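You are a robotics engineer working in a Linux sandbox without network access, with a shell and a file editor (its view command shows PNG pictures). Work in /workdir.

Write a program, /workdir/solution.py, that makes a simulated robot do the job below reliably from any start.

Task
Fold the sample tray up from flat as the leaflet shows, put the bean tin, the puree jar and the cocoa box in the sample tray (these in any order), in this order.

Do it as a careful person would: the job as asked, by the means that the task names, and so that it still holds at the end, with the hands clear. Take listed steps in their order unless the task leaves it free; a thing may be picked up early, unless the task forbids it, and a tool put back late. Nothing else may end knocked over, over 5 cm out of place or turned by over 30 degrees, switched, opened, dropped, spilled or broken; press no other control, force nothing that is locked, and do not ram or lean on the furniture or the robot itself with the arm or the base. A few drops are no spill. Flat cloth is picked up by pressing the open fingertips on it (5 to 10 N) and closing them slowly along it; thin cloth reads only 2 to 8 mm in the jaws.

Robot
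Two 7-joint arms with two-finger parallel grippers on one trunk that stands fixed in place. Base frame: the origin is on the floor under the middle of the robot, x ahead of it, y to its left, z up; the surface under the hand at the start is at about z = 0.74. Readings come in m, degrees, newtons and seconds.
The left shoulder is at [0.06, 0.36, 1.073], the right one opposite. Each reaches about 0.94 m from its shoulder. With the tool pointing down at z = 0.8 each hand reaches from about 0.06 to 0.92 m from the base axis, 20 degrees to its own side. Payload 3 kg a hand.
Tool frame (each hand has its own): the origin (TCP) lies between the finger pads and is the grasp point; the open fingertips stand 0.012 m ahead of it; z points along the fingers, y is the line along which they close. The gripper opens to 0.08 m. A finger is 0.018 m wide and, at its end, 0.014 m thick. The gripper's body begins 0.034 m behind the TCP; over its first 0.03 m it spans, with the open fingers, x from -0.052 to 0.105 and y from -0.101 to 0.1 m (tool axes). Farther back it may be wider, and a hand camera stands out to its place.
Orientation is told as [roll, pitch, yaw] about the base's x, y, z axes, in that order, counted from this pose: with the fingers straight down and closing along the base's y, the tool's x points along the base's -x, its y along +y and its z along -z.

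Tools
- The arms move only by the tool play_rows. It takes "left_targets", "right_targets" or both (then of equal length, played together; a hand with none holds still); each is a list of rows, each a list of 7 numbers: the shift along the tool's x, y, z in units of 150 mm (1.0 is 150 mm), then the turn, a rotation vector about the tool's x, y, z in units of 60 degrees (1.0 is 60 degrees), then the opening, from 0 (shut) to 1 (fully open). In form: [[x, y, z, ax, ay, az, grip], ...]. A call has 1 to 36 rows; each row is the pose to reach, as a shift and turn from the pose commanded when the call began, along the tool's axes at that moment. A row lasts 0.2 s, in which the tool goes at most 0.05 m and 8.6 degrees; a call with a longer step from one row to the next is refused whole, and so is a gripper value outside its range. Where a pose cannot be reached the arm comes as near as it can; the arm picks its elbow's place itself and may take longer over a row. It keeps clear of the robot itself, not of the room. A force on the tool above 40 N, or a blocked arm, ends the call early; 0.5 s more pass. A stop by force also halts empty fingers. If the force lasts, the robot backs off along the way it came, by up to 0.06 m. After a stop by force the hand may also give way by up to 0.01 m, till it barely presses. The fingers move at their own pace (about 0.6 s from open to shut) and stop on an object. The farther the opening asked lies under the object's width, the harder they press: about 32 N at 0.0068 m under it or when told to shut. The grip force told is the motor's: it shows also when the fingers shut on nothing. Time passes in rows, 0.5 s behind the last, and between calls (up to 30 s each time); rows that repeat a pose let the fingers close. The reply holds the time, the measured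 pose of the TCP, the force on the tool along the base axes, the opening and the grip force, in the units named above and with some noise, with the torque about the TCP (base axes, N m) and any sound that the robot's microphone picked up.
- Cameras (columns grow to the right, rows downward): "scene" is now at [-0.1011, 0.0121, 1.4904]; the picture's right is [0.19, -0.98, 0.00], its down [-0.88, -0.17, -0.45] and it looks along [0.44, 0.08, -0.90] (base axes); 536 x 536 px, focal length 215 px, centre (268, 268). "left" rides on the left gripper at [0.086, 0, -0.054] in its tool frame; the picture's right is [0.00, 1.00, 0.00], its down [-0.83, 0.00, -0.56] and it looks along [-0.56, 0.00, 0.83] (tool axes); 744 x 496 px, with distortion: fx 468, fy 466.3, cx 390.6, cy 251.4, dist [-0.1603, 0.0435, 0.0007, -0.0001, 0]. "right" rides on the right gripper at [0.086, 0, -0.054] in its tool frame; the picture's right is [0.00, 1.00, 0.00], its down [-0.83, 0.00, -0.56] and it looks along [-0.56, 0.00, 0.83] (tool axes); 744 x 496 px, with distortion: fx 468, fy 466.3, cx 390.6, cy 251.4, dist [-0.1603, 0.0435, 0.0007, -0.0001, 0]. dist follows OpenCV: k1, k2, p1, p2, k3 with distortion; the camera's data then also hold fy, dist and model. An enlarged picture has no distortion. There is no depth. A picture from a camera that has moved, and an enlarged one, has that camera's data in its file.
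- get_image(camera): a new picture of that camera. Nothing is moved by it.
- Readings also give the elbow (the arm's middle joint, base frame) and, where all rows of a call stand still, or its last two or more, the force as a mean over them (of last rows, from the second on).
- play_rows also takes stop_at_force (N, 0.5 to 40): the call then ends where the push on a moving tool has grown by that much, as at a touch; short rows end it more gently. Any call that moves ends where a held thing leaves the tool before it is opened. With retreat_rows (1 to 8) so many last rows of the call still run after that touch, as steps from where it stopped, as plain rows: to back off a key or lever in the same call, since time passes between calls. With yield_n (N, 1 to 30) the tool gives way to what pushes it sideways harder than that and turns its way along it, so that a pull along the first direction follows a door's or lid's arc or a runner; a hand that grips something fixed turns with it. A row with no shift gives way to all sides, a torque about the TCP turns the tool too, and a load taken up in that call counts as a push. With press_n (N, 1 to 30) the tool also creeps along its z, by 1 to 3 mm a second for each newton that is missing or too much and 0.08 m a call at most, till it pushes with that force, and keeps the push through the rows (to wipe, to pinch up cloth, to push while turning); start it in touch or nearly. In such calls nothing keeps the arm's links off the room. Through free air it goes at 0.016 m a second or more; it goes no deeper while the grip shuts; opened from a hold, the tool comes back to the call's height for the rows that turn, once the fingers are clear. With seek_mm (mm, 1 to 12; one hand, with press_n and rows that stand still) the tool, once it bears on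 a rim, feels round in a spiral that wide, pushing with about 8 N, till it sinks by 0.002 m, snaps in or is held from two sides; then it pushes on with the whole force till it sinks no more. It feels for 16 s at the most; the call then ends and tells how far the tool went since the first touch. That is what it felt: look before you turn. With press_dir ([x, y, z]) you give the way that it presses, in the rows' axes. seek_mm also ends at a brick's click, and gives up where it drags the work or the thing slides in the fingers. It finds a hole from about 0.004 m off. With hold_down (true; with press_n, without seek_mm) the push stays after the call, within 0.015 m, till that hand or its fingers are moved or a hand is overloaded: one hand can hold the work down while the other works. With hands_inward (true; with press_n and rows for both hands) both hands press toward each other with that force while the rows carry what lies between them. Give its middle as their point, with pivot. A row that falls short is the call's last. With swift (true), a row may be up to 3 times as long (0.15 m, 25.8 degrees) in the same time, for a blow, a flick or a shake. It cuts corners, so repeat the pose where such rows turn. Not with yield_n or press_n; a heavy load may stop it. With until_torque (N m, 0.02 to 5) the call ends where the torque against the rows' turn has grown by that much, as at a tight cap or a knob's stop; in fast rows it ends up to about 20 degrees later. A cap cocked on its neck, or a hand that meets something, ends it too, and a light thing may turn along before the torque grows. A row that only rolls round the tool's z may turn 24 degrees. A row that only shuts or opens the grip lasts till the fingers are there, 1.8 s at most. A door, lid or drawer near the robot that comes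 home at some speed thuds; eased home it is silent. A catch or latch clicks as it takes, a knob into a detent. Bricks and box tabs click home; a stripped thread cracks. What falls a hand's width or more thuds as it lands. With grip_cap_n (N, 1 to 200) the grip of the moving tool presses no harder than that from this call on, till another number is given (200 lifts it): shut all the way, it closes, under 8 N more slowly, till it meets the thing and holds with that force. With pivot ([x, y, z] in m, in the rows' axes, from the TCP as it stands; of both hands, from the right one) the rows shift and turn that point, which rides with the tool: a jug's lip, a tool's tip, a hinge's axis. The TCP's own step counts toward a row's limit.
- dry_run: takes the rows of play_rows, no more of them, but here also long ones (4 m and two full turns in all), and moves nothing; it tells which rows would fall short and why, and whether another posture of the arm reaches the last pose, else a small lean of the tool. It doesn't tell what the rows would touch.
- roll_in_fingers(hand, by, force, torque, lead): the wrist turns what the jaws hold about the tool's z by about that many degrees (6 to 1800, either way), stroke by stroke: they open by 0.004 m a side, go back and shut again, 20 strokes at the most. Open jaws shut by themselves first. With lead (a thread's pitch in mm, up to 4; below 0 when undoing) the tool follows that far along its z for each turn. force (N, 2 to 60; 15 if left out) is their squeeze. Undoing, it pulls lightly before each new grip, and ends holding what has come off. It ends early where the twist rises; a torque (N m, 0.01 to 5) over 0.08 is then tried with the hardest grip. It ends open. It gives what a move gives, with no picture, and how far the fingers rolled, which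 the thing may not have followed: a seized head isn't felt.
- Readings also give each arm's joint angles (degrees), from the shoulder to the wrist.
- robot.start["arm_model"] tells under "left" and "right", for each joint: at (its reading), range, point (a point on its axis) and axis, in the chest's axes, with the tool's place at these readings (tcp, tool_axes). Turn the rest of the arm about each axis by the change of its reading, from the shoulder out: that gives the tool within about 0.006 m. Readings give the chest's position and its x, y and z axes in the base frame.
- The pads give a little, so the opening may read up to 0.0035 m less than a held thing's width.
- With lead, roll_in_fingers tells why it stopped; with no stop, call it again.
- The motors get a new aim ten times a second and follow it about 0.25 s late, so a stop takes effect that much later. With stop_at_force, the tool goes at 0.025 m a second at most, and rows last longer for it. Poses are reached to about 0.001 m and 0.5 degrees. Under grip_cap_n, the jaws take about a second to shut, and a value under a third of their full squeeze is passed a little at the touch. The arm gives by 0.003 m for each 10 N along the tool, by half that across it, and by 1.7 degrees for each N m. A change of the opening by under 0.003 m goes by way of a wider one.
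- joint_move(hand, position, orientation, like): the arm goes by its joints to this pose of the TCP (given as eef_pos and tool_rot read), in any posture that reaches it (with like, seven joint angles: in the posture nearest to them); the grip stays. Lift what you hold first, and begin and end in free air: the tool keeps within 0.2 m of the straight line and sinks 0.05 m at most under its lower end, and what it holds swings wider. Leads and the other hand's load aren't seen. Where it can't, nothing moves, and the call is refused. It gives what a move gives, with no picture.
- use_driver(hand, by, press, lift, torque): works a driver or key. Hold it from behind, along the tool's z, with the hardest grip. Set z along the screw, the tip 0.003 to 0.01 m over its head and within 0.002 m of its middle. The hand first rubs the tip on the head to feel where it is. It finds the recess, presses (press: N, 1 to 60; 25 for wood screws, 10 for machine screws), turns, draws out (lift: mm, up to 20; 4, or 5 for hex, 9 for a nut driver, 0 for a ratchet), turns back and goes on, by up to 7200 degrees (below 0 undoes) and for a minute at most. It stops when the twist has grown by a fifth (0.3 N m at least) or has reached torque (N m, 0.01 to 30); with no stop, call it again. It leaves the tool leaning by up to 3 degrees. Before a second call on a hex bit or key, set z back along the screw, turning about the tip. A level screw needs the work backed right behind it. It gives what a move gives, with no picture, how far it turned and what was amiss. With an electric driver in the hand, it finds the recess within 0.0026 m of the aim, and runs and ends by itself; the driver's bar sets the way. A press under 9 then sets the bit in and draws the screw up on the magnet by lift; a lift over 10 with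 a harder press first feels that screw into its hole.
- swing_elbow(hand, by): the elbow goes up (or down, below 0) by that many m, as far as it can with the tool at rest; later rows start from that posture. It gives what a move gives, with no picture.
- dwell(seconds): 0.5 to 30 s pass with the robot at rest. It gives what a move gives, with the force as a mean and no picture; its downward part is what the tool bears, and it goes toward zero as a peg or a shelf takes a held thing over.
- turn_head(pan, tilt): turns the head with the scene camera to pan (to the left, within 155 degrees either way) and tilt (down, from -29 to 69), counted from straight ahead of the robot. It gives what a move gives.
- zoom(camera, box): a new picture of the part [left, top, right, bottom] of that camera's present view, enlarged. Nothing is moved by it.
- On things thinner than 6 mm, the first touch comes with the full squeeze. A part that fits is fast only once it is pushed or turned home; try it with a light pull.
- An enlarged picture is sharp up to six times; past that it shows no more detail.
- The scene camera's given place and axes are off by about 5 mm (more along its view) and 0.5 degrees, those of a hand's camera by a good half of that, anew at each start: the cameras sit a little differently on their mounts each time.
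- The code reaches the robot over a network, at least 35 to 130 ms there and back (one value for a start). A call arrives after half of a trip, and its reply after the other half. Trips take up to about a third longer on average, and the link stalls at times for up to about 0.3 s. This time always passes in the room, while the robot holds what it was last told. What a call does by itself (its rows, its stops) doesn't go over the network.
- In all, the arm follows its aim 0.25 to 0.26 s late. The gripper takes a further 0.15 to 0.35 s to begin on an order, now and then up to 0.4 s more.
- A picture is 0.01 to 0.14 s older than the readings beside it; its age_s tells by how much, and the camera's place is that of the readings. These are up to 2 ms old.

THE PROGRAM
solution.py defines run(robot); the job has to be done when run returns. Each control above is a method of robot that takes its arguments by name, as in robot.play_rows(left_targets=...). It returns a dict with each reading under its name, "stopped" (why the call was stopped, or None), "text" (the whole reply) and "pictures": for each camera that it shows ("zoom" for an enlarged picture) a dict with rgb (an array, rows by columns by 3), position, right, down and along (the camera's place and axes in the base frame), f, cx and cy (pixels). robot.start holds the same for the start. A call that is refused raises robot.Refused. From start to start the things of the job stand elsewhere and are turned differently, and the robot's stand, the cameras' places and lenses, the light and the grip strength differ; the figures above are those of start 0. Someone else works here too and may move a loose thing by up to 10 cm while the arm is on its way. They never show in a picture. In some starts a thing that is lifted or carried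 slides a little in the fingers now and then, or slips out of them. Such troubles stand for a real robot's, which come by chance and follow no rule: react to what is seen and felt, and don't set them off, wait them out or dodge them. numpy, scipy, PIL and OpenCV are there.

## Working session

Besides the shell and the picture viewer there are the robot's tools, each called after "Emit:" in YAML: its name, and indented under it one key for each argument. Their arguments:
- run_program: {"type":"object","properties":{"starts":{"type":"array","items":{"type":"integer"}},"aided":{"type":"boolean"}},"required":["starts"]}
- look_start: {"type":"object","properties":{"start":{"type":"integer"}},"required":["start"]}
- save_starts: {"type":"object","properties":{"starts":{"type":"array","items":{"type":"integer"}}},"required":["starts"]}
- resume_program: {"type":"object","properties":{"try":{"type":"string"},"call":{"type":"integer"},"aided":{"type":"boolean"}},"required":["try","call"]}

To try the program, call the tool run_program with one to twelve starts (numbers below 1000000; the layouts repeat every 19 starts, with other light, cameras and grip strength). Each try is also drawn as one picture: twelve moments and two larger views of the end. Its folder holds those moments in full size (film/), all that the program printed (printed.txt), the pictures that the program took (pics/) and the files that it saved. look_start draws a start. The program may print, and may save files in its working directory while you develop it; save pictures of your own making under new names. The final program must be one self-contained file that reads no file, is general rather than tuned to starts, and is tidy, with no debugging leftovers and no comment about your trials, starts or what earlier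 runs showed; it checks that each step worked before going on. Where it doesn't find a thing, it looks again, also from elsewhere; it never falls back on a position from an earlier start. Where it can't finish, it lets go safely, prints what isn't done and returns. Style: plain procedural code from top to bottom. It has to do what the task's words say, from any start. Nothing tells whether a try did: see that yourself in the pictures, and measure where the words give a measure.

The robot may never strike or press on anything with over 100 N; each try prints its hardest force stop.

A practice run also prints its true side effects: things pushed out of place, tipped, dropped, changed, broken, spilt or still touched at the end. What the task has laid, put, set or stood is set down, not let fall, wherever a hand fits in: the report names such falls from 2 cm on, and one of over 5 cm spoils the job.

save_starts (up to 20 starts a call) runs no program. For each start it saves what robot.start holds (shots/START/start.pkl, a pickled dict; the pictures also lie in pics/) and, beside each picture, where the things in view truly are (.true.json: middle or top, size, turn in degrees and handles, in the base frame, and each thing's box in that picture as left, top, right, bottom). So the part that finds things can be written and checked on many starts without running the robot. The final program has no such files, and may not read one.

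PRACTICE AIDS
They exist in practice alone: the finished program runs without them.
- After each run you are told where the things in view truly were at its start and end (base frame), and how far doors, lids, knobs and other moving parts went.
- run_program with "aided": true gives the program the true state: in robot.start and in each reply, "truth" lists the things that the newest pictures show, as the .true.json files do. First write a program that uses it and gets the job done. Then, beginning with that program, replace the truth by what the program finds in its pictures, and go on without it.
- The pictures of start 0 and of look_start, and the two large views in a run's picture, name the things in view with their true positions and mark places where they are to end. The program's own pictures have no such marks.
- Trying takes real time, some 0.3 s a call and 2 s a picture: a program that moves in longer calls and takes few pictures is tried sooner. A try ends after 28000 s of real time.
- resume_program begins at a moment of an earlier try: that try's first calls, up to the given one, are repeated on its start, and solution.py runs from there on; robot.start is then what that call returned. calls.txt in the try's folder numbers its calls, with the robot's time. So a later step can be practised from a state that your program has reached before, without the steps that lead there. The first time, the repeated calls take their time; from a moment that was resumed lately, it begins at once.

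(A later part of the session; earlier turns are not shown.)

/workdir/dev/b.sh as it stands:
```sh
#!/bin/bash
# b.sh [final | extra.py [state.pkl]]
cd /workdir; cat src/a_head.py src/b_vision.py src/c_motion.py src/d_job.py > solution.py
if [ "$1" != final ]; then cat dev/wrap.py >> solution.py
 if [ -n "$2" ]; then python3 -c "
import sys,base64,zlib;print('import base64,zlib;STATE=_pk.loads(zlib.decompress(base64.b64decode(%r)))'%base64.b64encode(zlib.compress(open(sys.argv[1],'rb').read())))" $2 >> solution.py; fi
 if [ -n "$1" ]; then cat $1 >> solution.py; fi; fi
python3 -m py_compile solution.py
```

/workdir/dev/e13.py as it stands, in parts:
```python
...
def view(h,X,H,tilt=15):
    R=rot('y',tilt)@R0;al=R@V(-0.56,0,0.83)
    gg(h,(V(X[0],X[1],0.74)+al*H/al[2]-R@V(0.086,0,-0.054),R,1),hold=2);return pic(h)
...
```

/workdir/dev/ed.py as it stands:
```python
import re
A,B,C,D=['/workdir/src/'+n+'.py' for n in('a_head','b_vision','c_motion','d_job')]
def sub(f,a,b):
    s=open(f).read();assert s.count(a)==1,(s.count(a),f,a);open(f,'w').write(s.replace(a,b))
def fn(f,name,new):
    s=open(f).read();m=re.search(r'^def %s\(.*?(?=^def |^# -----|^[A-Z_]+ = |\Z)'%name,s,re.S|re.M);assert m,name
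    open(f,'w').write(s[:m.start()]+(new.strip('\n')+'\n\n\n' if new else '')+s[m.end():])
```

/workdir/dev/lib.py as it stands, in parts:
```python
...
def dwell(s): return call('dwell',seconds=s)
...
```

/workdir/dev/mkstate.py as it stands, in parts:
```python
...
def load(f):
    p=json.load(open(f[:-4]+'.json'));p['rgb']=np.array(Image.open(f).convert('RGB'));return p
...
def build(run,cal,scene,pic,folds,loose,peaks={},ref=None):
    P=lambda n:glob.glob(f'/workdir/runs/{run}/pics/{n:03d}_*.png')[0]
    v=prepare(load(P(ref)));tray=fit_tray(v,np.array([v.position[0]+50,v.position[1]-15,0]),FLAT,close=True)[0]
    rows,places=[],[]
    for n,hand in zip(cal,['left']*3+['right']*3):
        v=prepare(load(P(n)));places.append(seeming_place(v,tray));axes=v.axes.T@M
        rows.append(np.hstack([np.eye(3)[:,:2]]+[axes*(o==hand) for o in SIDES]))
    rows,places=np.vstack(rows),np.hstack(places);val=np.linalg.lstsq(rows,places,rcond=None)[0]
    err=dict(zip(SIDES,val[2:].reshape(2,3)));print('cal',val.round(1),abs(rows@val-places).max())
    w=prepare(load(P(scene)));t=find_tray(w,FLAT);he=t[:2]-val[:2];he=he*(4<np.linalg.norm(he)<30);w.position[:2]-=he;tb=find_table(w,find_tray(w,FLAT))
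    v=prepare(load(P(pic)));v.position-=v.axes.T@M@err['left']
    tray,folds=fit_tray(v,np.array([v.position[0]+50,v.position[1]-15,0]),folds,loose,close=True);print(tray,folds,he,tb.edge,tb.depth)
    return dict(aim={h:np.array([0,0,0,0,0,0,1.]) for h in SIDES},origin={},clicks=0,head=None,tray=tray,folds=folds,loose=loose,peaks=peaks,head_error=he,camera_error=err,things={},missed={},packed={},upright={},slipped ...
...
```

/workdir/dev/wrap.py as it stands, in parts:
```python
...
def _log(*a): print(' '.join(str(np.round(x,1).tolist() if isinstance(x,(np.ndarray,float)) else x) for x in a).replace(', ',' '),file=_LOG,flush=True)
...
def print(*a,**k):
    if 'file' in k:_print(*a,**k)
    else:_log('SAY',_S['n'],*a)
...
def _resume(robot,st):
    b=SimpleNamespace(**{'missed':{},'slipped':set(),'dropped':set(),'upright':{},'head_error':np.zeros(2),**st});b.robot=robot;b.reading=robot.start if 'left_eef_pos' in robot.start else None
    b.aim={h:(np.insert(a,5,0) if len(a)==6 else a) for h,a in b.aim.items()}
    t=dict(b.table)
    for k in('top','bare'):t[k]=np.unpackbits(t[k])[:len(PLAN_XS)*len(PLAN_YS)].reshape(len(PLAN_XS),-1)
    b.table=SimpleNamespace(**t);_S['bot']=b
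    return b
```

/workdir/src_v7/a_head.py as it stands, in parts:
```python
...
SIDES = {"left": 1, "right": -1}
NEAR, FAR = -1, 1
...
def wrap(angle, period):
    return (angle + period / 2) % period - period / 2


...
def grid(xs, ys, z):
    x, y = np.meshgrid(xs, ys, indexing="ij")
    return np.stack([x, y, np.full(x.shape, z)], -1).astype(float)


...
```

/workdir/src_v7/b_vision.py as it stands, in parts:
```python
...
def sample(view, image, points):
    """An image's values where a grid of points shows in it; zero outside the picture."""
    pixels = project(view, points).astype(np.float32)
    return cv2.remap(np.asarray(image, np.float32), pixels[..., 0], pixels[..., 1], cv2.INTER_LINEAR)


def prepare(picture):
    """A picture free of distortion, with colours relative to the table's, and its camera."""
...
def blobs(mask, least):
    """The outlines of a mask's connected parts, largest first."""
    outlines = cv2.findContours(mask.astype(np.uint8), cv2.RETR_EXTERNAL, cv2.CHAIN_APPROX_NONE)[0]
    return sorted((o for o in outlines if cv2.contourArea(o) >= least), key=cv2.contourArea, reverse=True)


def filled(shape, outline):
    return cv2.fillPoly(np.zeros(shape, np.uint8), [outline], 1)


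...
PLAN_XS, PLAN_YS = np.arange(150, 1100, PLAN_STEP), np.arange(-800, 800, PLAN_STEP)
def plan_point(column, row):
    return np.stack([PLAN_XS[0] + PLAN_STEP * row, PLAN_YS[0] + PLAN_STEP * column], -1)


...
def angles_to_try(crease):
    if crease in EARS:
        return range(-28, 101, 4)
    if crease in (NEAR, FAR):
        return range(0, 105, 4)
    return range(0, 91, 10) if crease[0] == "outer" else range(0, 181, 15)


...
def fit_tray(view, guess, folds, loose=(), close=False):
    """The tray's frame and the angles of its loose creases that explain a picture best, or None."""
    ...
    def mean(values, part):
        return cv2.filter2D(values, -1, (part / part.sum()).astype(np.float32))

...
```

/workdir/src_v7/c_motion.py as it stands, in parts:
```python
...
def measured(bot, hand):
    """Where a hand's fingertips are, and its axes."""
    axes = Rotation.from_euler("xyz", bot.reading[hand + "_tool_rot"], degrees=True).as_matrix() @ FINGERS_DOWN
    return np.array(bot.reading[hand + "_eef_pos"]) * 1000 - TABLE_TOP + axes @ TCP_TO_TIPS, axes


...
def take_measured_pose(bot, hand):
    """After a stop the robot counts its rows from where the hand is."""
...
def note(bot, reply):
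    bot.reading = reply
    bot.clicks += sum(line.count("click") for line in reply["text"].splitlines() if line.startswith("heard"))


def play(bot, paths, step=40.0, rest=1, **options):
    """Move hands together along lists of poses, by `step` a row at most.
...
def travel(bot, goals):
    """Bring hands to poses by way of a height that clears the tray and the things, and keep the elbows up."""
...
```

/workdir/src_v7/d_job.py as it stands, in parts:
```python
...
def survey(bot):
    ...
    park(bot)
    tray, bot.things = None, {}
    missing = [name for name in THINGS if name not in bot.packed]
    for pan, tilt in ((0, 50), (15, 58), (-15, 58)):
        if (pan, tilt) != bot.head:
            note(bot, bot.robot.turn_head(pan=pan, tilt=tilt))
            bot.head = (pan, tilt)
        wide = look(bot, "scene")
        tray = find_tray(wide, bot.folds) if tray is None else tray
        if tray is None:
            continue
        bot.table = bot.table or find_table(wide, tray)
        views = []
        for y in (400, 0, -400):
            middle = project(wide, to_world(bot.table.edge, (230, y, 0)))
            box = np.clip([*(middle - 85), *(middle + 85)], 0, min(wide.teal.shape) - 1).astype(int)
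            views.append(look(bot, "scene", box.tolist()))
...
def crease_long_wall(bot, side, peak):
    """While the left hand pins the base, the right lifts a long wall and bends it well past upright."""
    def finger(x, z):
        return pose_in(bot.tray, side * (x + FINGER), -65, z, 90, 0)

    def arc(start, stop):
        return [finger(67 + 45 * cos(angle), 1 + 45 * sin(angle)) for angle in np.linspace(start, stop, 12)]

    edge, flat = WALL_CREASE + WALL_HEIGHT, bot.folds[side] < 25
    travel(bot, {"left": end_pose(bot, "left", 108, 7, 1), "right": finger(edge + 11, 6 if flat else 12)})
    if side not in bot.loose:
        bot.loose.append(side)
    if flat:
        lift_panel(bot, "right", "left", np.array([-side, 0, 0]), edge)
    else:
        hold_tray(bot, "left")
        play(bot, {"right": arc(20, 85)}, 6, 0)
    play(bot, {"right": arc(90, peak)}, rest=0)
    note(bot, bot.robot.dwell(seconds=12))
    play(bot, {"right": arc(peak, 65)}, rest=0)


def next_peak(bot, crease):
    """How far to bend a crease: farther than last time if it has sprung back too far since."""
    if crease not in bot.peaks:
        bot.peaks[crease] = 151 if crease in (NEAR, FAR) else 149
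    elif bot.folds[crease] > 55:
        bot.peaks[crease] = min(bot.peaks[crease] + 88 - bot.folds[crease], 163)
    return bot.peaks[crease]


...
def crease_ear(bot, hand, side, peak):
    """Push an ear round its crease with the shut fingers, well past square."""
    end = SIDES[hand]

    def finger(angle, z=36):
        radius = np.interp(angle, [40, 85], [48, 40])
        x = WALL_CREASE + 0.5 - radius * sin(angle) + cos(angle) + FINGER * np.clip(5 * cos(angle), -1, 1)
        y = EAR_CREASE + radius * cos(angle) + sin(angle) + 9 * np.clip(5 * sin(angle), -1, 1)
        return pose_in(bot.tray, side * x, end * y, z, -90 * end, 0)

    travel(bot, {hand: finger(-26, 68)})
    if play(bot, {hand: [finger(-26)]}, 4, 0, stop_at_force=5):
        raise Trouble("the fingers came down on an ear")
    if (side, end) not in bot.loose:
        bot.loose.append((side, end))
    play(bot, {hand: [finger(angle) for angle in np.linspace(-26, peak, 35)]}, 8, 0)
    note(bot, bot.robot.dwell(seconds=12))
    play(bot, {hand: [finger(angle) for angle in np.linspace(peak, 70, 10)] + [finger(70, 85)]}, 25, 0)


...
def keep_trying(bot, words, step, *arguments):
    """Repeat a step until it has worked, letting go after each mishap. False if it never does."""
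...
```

```bash
cd /workdir; python3 - <<'E'
exec(open('dev/ed.py').read())
fn(B,'find_tray','''
def find_tray(view, folds, loose):
    """The tray's frame from a wide picture, or None. Its loose creases may have moved since they were measured."""
    teal = sample(view, view.teal, grid(PLAN_XS, PLAN_YS, 0)) > 0.5
    teal[:, abs(PLAN_YS) > 560] = False
    guesses = []
    for outline in blobs(cv2.morphologyEx(teal.astype(np.uint8), cv2.MORPH_CLOSE, np.ones((3, 3))), 2500)[:3]:
        rows, columns = np.nonzero(filled(teal.shape, cv2.convexHull(outline)))
        points = plan_point(columns, rows)
        along = np.linalg.eigh(np.cov(points.T))[1][:, 1]
        guesses.append((*points.mean(axis=0), wrap(np.degrees(np.arctan2(along[1], along[0])) - 90, 180)))
    for guess in sorted(guesses, key=lambda guess: np.hypot(*guess[:2])):
        fit = fit_tray(view, guess, folds) or fit_tray(view, guess, folds, loose)
        if fit:
            return fit[0]
    return None
''')
sub(C,"find_tray(wide, bot.folds)","find_tray(wide, bot.folds, bot.loose)") if 'find_tray' in open(C).read() else sub(D,"find_tray(wide, bot.folds)","find_tray(wide, bot.folds, bot.loose)")
sub(B,"range(-28, 101, 4)","range(-40, 101, 4)")
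fn(D,'next_peak','''
def next_peak(bot, crease):
    """How far to bend a crease: farther than last time if that bend was finished and has sprung back too far."""
    last = bot.peaks.pop(crease, None)
    if last is None or bot.folds[crease] <= 55:
        return 151 if crease in (NEAR, FAR) else 149
    return min(last + 88 - bot.folds[crease], 163)
''')
sub(D,'''    note(bot, bot.robot.dwell(seconds=12))
    play(bot, {"right": arc(peak, 65)}, rest=0)''','''    note(bot, bot.robot.dwell(seconds=12))
    bot.peaks[side] = peak
    play(bot, {"right": arc(peak, 65)}, rest=0)''')
sub(D,"radius = np.interp(angle, [40, 85], [48, 40])","radius = np.interp(angle, [-65, -26, 40, 85], [24, 48, 48, 40])")
sub(D,'''    travel(bot, {hand: finger(-26, 68)})
    if play(bot, {hand: [finger(-26)]}, 4, 0, stop_at_force=5):''','''    # Bending a long wall splays its ears outward, so the fingers come down beside the wall's end.
    travel(bot, {hand: finger(-65, 68)})
    if play(bot, {hand: [finger(-65)]}, 4, 0, stop_at_force=5):''')
sub(D,'''np.linspace(-26, peak, 35)]}, 8, 0)
    note(bot, bot.robot.dwell(seconds=12))
''','''np.linspace(-65, peak, 43)]}, 8, 0)
    note(bot, bot.robot.dwell(seconds=12))
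    bot.peaks[side, end] = peak
''')
E
sed -i 's/find_tray(w,FLAT)/find_tray(w,FLAT,[])/g' dev/mkstate.py
cat > /tmp/t.py <<'E'
import sys,time;sys.path.insert(0,'/workdir/dev')
from mkstate import *
st=pickle.load(open('dev/s3013.pkl','rb'))
for n in (663,709,711,713):
    w=prepare(load(f'runs/074_start3013/pics/{n}_scene.png'));w.position[:2]-=st['head_error'];t=time.time()
    print(n,find_tray(w,st['folds'],st['loose']),round(time.time()-t,1))
E
python3 /tmp/t.py
```

```text
663 [ 4.14628684e+02 -8.07307809e+00 -6.66699147e-02] 0.1
709 [431.24690602 -23.23636611  -3.80642883] 0.6
711 [413.04807323 -23.15433363  -4.34907858] 0.5
713 [415.73052161 -28.2307187   -3.3632938 ] 0.5
```

```bash
cd /workdir; python3 -c "
import pickle;pickle.dump({k:pickle.load(open(f'dev/s{k}.pkl','rb')) for k in(3013,3014)},open('dev/s2.pkl','wb'))"
cat > dev/r9.py <<'E'
def main(robot):
    r=robot._r.dwell(seconds=0.5);late=r['t']>1000
    bot=_resume(robot,STATE[3013 if late else 3014]);bot.reading=r
    for h in SIDES:take_measured_pose(bot,h)
    ok=late or (keep_trying(bot,"fold the right ears",fold_ears,"right","left") and keep_trying(bot,"fold the left ears",fold_ears,"left","right") and keep_trying(bot,"lock the right end wall",close_end,"right","left"))
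    ok=ok and keep_trying(bot,"lock the left end wall",close_end,"left","right")
    _log('SAY ok',ok)
    keep_trying(bot,'clear',clear_hands)
E
dev/b.sh dev/r9.py dev/s2.pkl
```

```text
(no output)
```

Emit:
resume_program:
  try: "074_start3013"
  call: 655
  aided: true

```text
start 3013: the program ran to its end; ended at 1293 s after 64 calls; force stops 1, the hardest at 50 N; side effects: none; picture: runs/076_start3013/film.png
truly, at the start (base frame, m): sample tray middle [0.428, -0.052, 0.741], turned -68.0 degrees; bean tin middle [0.382, 0.252, 0.765], turned 163.0 degrees; sample tray inside top [0.432, -0.051, 0.742], turned -68.0 degrees; puree jar middle [0.579, -0.343, 0.764], turned -89.0 degrees; cocoa box middle [0.406, -0.348, 0.763], turned -90.0 degrees; sample tray right inner wall middle [0.503, -0.233, 0.741], turned to 0.0 degrees (shut 90.0, open 0.0); sample tray right wall top middle [0.491, -0.205, 0.741], turned to 0.0 degrees (shut 90.0, open 0.0); sample tray right front ear middle [0.393, -0.21, 0.741], turned to 0.0 degrees (shut 90.0, open 0.0); sample tray right outer wall middle [0.48, -0.176, 0.741], turned to 0.0 degrees (shut 90.0, open 0.0); sample tray left outer wall middle [0.377, 0.072, 0.741], turned to 0.0 degrees (shut 90.0, open 0.0); sample tray left wall top middle [0.365, 0.101, 0.741], turned to 0.0 degrees (shut 90.0, open 0.0); sample tray left back ear middle [0.463, 0.106, 0.741], turned to 0.0 degrees (shut 90.0, open 0.0); sample tray left inner wall middle [0.353, 0.129, 0.741], turned to 0.0 degrees (shut 90.0, open 0.0); sample tray left front ear middle [0.291, 0.035, 0.741], turned to 0.0 degrees (shut 90.0, open 0.0); sample tray back wall middle [0.516, -0.016, 0.741], turned to 0.0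 degrees (shut 90.0, open 0.0); sample tray right back ear middle [0.565, -0.139, 0.741], turned to 0.0 degrees (shut 90.0, open 0.0)
truly, at the end (base frame, m): sample tray middle [0.413, -0.027, 0.741], turned -90.0 degrees; bean tin middle [0.527, 0.3, 0.765], turned 163.0 degrees; sample tray inside top [0.417, -0.027, 0.742], turned -90.0 degrees; puree jar middle [0.579, -0.343, 0.764], turned -89.0 degrees; cocoa box middle [0.352, -0.474, 0.763], turned -90.0 degrees
truly, parts that move: sample tray right inner wall turns from 90 (shut) to 0 (open) degrees: 0 at the start, 0 to 92.3 on the way, 92.3 at the end; sample tray right wall top turns from 90 (shut) to 0 (open) degrees: 0 at the start, 0 to 87.3 on the way, 87 at the end; sample tray right front ear turns from 90 (shut) to 0 (open) degrees: 0 at the start, 0 to 89.5 on the way, 89.5 at the end; sample tray right outer wall turns from 90 (shut) to 0 (open) degrees: 0 at the start, 0 to 89.5 on the way, 89.5 at the end; sample tray left outer wall turns from 90 (shut) to 0 (open) degrees: 0 at the start, 0 to 91.8 on the way, 89.5 at the end; sample tray left wall top turns from 90 (shut) to 0 (open) degrees: 0 at the start, 0 to 87.5 on the way, 87.5 at the end; sample tray left back ear turns from 90 (shut) to 0 (open) degrees: 0 at the start, 0 to 108.4 on the way, 89.6 at the end; sample tray left inner wall turns from 90 (shut) to 0 (open) degrees: 0 at the start, -0.1 to 134.8 on the way, 91.7 at the end
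```

Emit:
resume_program:
  try: "074_start3014"
  call: 323
  aided: true

```text
start 3014: the program ran to its end; ended at 1043 s after 198 calls; force stops 1, the hardest at 40 N; side effects: none; picture: runs/077_start3014/film.png
truly, at the start (base frame, m): sample tray middle [0.377, 0.101, 0.741], turned -115.0 degrees; bean tin middle [0.361, 0.552, 0.765], turned -158.0 degrees; sample tray inside top [0.381, 0.099, 0.742], turned -115.0 degrees; puree jar middle [0.581, -0.111, 0.764], turned 69.0 degrees; cocoa box middle [0.552, -0.237, 0.763], turned 139.0 degrees; sample tray right back ear middle [0.405, -0.059, 0.741], turned to 0.0 degrees (shut 90.0, open 0.0); sample tray back wall middle [0.463, 0.061, 0.741], turned to 0.0 degrees (shut 90.0, open 0.0); sample tray right outer wall middle [0.32, -0.021, 0.741], turned to 0.0 degrees (shut 90.0, open 0.0); sample tray right wall top middle [0.307, -0.049, 0.741], turned to 0.0 degrees (shut 90.0, open 0.0); sample tray right inner wall middle [0.294, -0.076, 0.741], turned to 0.0 degrees (shut 90.0, open 0.0); sample tray left inner wall middle [0.46, 0.278, 0.741], turned to 0.0 degrees (shut 90.0, open 0.0); sample tray left wall top middle [0.447, 0.251, 0.741], turned to 0.0 degrees (shut 90.0, open 0.0); leaflet middle [0.755, 0.02, 0.873], turned -92.0 degrees; sample tray left outer wall middle [0.434, 0.223, 0.741], turned to 0.0 degrees (shut 90.0, open 0.0); sample tray left front ear middle [0.349, 0.261, 0.741], turned to 0.0 degrees (shut 90.0, open 0.0); sample tray right front ear middle [0.237, 0.02, 0.741], turned to 0.0 degrees (shut 90.0, open 0.0)
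truly, at the end (base frame, m): sample tray middle [0.424, 0.0, 0.741], turned -90.0 degrees; bean tin middle [0.361, 0.552, 0.765], turned -158.0 degrees; sample tray inside top [0.428, 0.0, 0.742], turned -90.0 degrees; puree jar middle [0.57, -0.41, 0.764], turned 69.0 degrees; cocoa box middle [0.532, -0.3, 0.763], turned 139.0 degrees
truly, parts that move: sample tray right back ear turns from 90 (shut) to 0 (open) degrees: 0 at the start, -27.2 to 150.5 on the way, 89.6 at the end; sample tray back wall turns from 90 (shut) to 0 (open) degrees: 0 at the start, 0 to 148.8 on the way, 88.6 at the end; sample tray right outer wall turns from 90 (shut) to 0 (open) degrees: 0 at the start, 0 to 90.6 on the way, 89.5 at the end; sample tray right wall top turns from 90 (shut) to 0 (open) degrees: 0 at the start, -0.3 to 89 on the way, 87.5 at the end; sample tray right inner wall turns from 90 (shut) to 0 (open) degrees: 0 at the start, 0 to 136.6 on the way, 91.8 at the end; sample tray left inner wall turns from 90 (shut) to 0 (open) degrees: 0 at the start, 0 to 137 on the way, 92.1 at the end; sample tray left wall top turns from 90 (shut) to 0 (open) degrees: 0 at the start, 0 to 88.4 on the way, 87.2 at the end; sample tray left outer wall turns from 90 (shut) to 0 (open) degrees: 0 at the start, 0 to 90.6 on the way, 89.5 at the end
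```

```bash
cd /workdir; for r in $(ls -d runs/* | tail -2); do echo == $r; grep -E "^(INSPECT|SAY|CRASH|END|SURVEY)|heard|its limit" $r/log.txt | cut -c1-190; done
```

```text
== runs/076_start3013
SURVEY 5 [421.7 -25.4 -3.5] box [388 -418 0] e-0,2,0 tin [526 300 0] e-1,0 jar [580 -343 0] e1,0 edge [200.0 0.0 0.0] 432.0
SURVEY 23 [421.7 -25.4 -3.5] box [351 -472 0] e-1,2,0 tin [526 300 0] e-1,0 jar [581 -343 0] e2,0 edge [200.0 0.0 0.0] 432.0
INSPECT 27 [415.2 -26.4 -0.2] [86 86 31 90] TRUE [415 -27 0.0] bw=86 fw=86 lbe=88 lfe=84 liw=67 low=50 rbe=90 rfe=90 riw=92 row=90 rwt=87
#50 insist<press_tabs l [-0.3 104.0 12.4] F [-3.0 1.3 18.2] g6.5 heard: click click t1269 j-15,11
INSPECT 60 [412.7 -26.9 0.0] [86 86 90 69] TRUE [413 -27 0.0] bw=87 fw=85 lbe=90 lfe=90 liw=92 low=90 lwt=88 rbe=90 rfe=90 riw=92 row=90 rwt=87
SAY ok True
END 63 cpu 6.5 wall 04:15:42 from 04:11:43
== runs/077_start3014
SURVEY 8 [430.3 0.0 -0.2] box [535 -300 -132] e3,0,-0 tin [362 552 0] e1,0 jar [575 -412 0] e5,-2 edge [200.0 0.0 0.0] 442.0
INSPECT 12 [430.3 0.5 -0.2] [90 88] TRUE [429 -1 0.0] bw=88 fw=90 lbe=-13 lfe=-34 rbe=-13 rfe=-34
INSPECT 36 [429.8 0.5 0.0] [88 89 90 89] TRUE [429 0 0.0] bw=89 fw=88 lbe=-13 lfe=-34 rbe=90 rfe=88
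SURVEY 42 [429.8 0.5 0.0] box [535 -300 48] e3,0,-0 tin [362 552 0] e1,0 jar [575 -412 0] e5,-2 edge [200.0 0.0 0.0] 442.0
INSPECT 46 [429.8 0.5 0.0] [88 89 90 89] TRUE [429 0 0.0] bw=89 fw=88 lbe=-13 lfe=-34 rbe=90 rfe=88
INSPECT 72 [429.8 0.5 0.0] [88 90 91 90 89 87] TRUE [429 0 0.0] bw=89 fw=88 lbe=89 lfe=87 rbe=89 rfe=88
SURVEY 79 [429.8 0.5 0.0] box [535 -300 50] e3,0,1 tin [362 552 0] e1,0 jar [575 -412 0] e5,-2 edge [200.0 0.0 0.0] 442.0
INSPECT 83 [429.8 0.5 0.0] [88 90 90 90 89 87] TRUE [429 0 0.0] bw=89 fw=88 lbe=89 lfe=87 rbe=89 rfe=88
#123 insist<press_tabs r [0.5 -104.4 12.7] F [-3.3 -3.1 24.3] g6.3 heard: click click t900 j28,0
INSPECT 133 [427.8 0.8 0.0] [88 88 90 88 90 72] TRUE [427 0 0.0] bw=88 fw=89 lbe=89 lfe=87 rbe=90 rfe=90 riw=92 row=90 rwt=88
SURVEY 139 [427.8 0.8 0.0] box [535 -300 48] e3,0,-0 tin [362 552 0] e1,0 jar [575 -412 0] e5,-2 edge [200.0 0.0 0.0] 442.0
INSPECT 143 [427.8 0.8 0.0] [88 88 90 87] TRUE [427 0 0.0] bw=88 fw=89 lbe=89 lfe=87 rbe=90 rfe=90 riw=92 row=90 rwt=88
#185 insist<press_tabs l [1.8 104.5 12.6] F [-2.2 4.3 24.8] g6.2 heard: click click t1019 j3,-1
INSPECT 195 [425.8 1.4 -0.2] [88 89 90 74] TRUE [424 0 0.0] bw=89 fw=88 lbe=90 lfe=90 liw=92 low=90 lwt=87 rbe=90 rfe=90 riw=92 row=90 rwt=88
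SAY ok True
END 197 cpu 13.5 wall 04:35:00 from 04:16:51
```

```bash
cd /workdir; dev/b.sh; rm -rf src_v8; cp -r src src_v8
```

```text
(no output)
```

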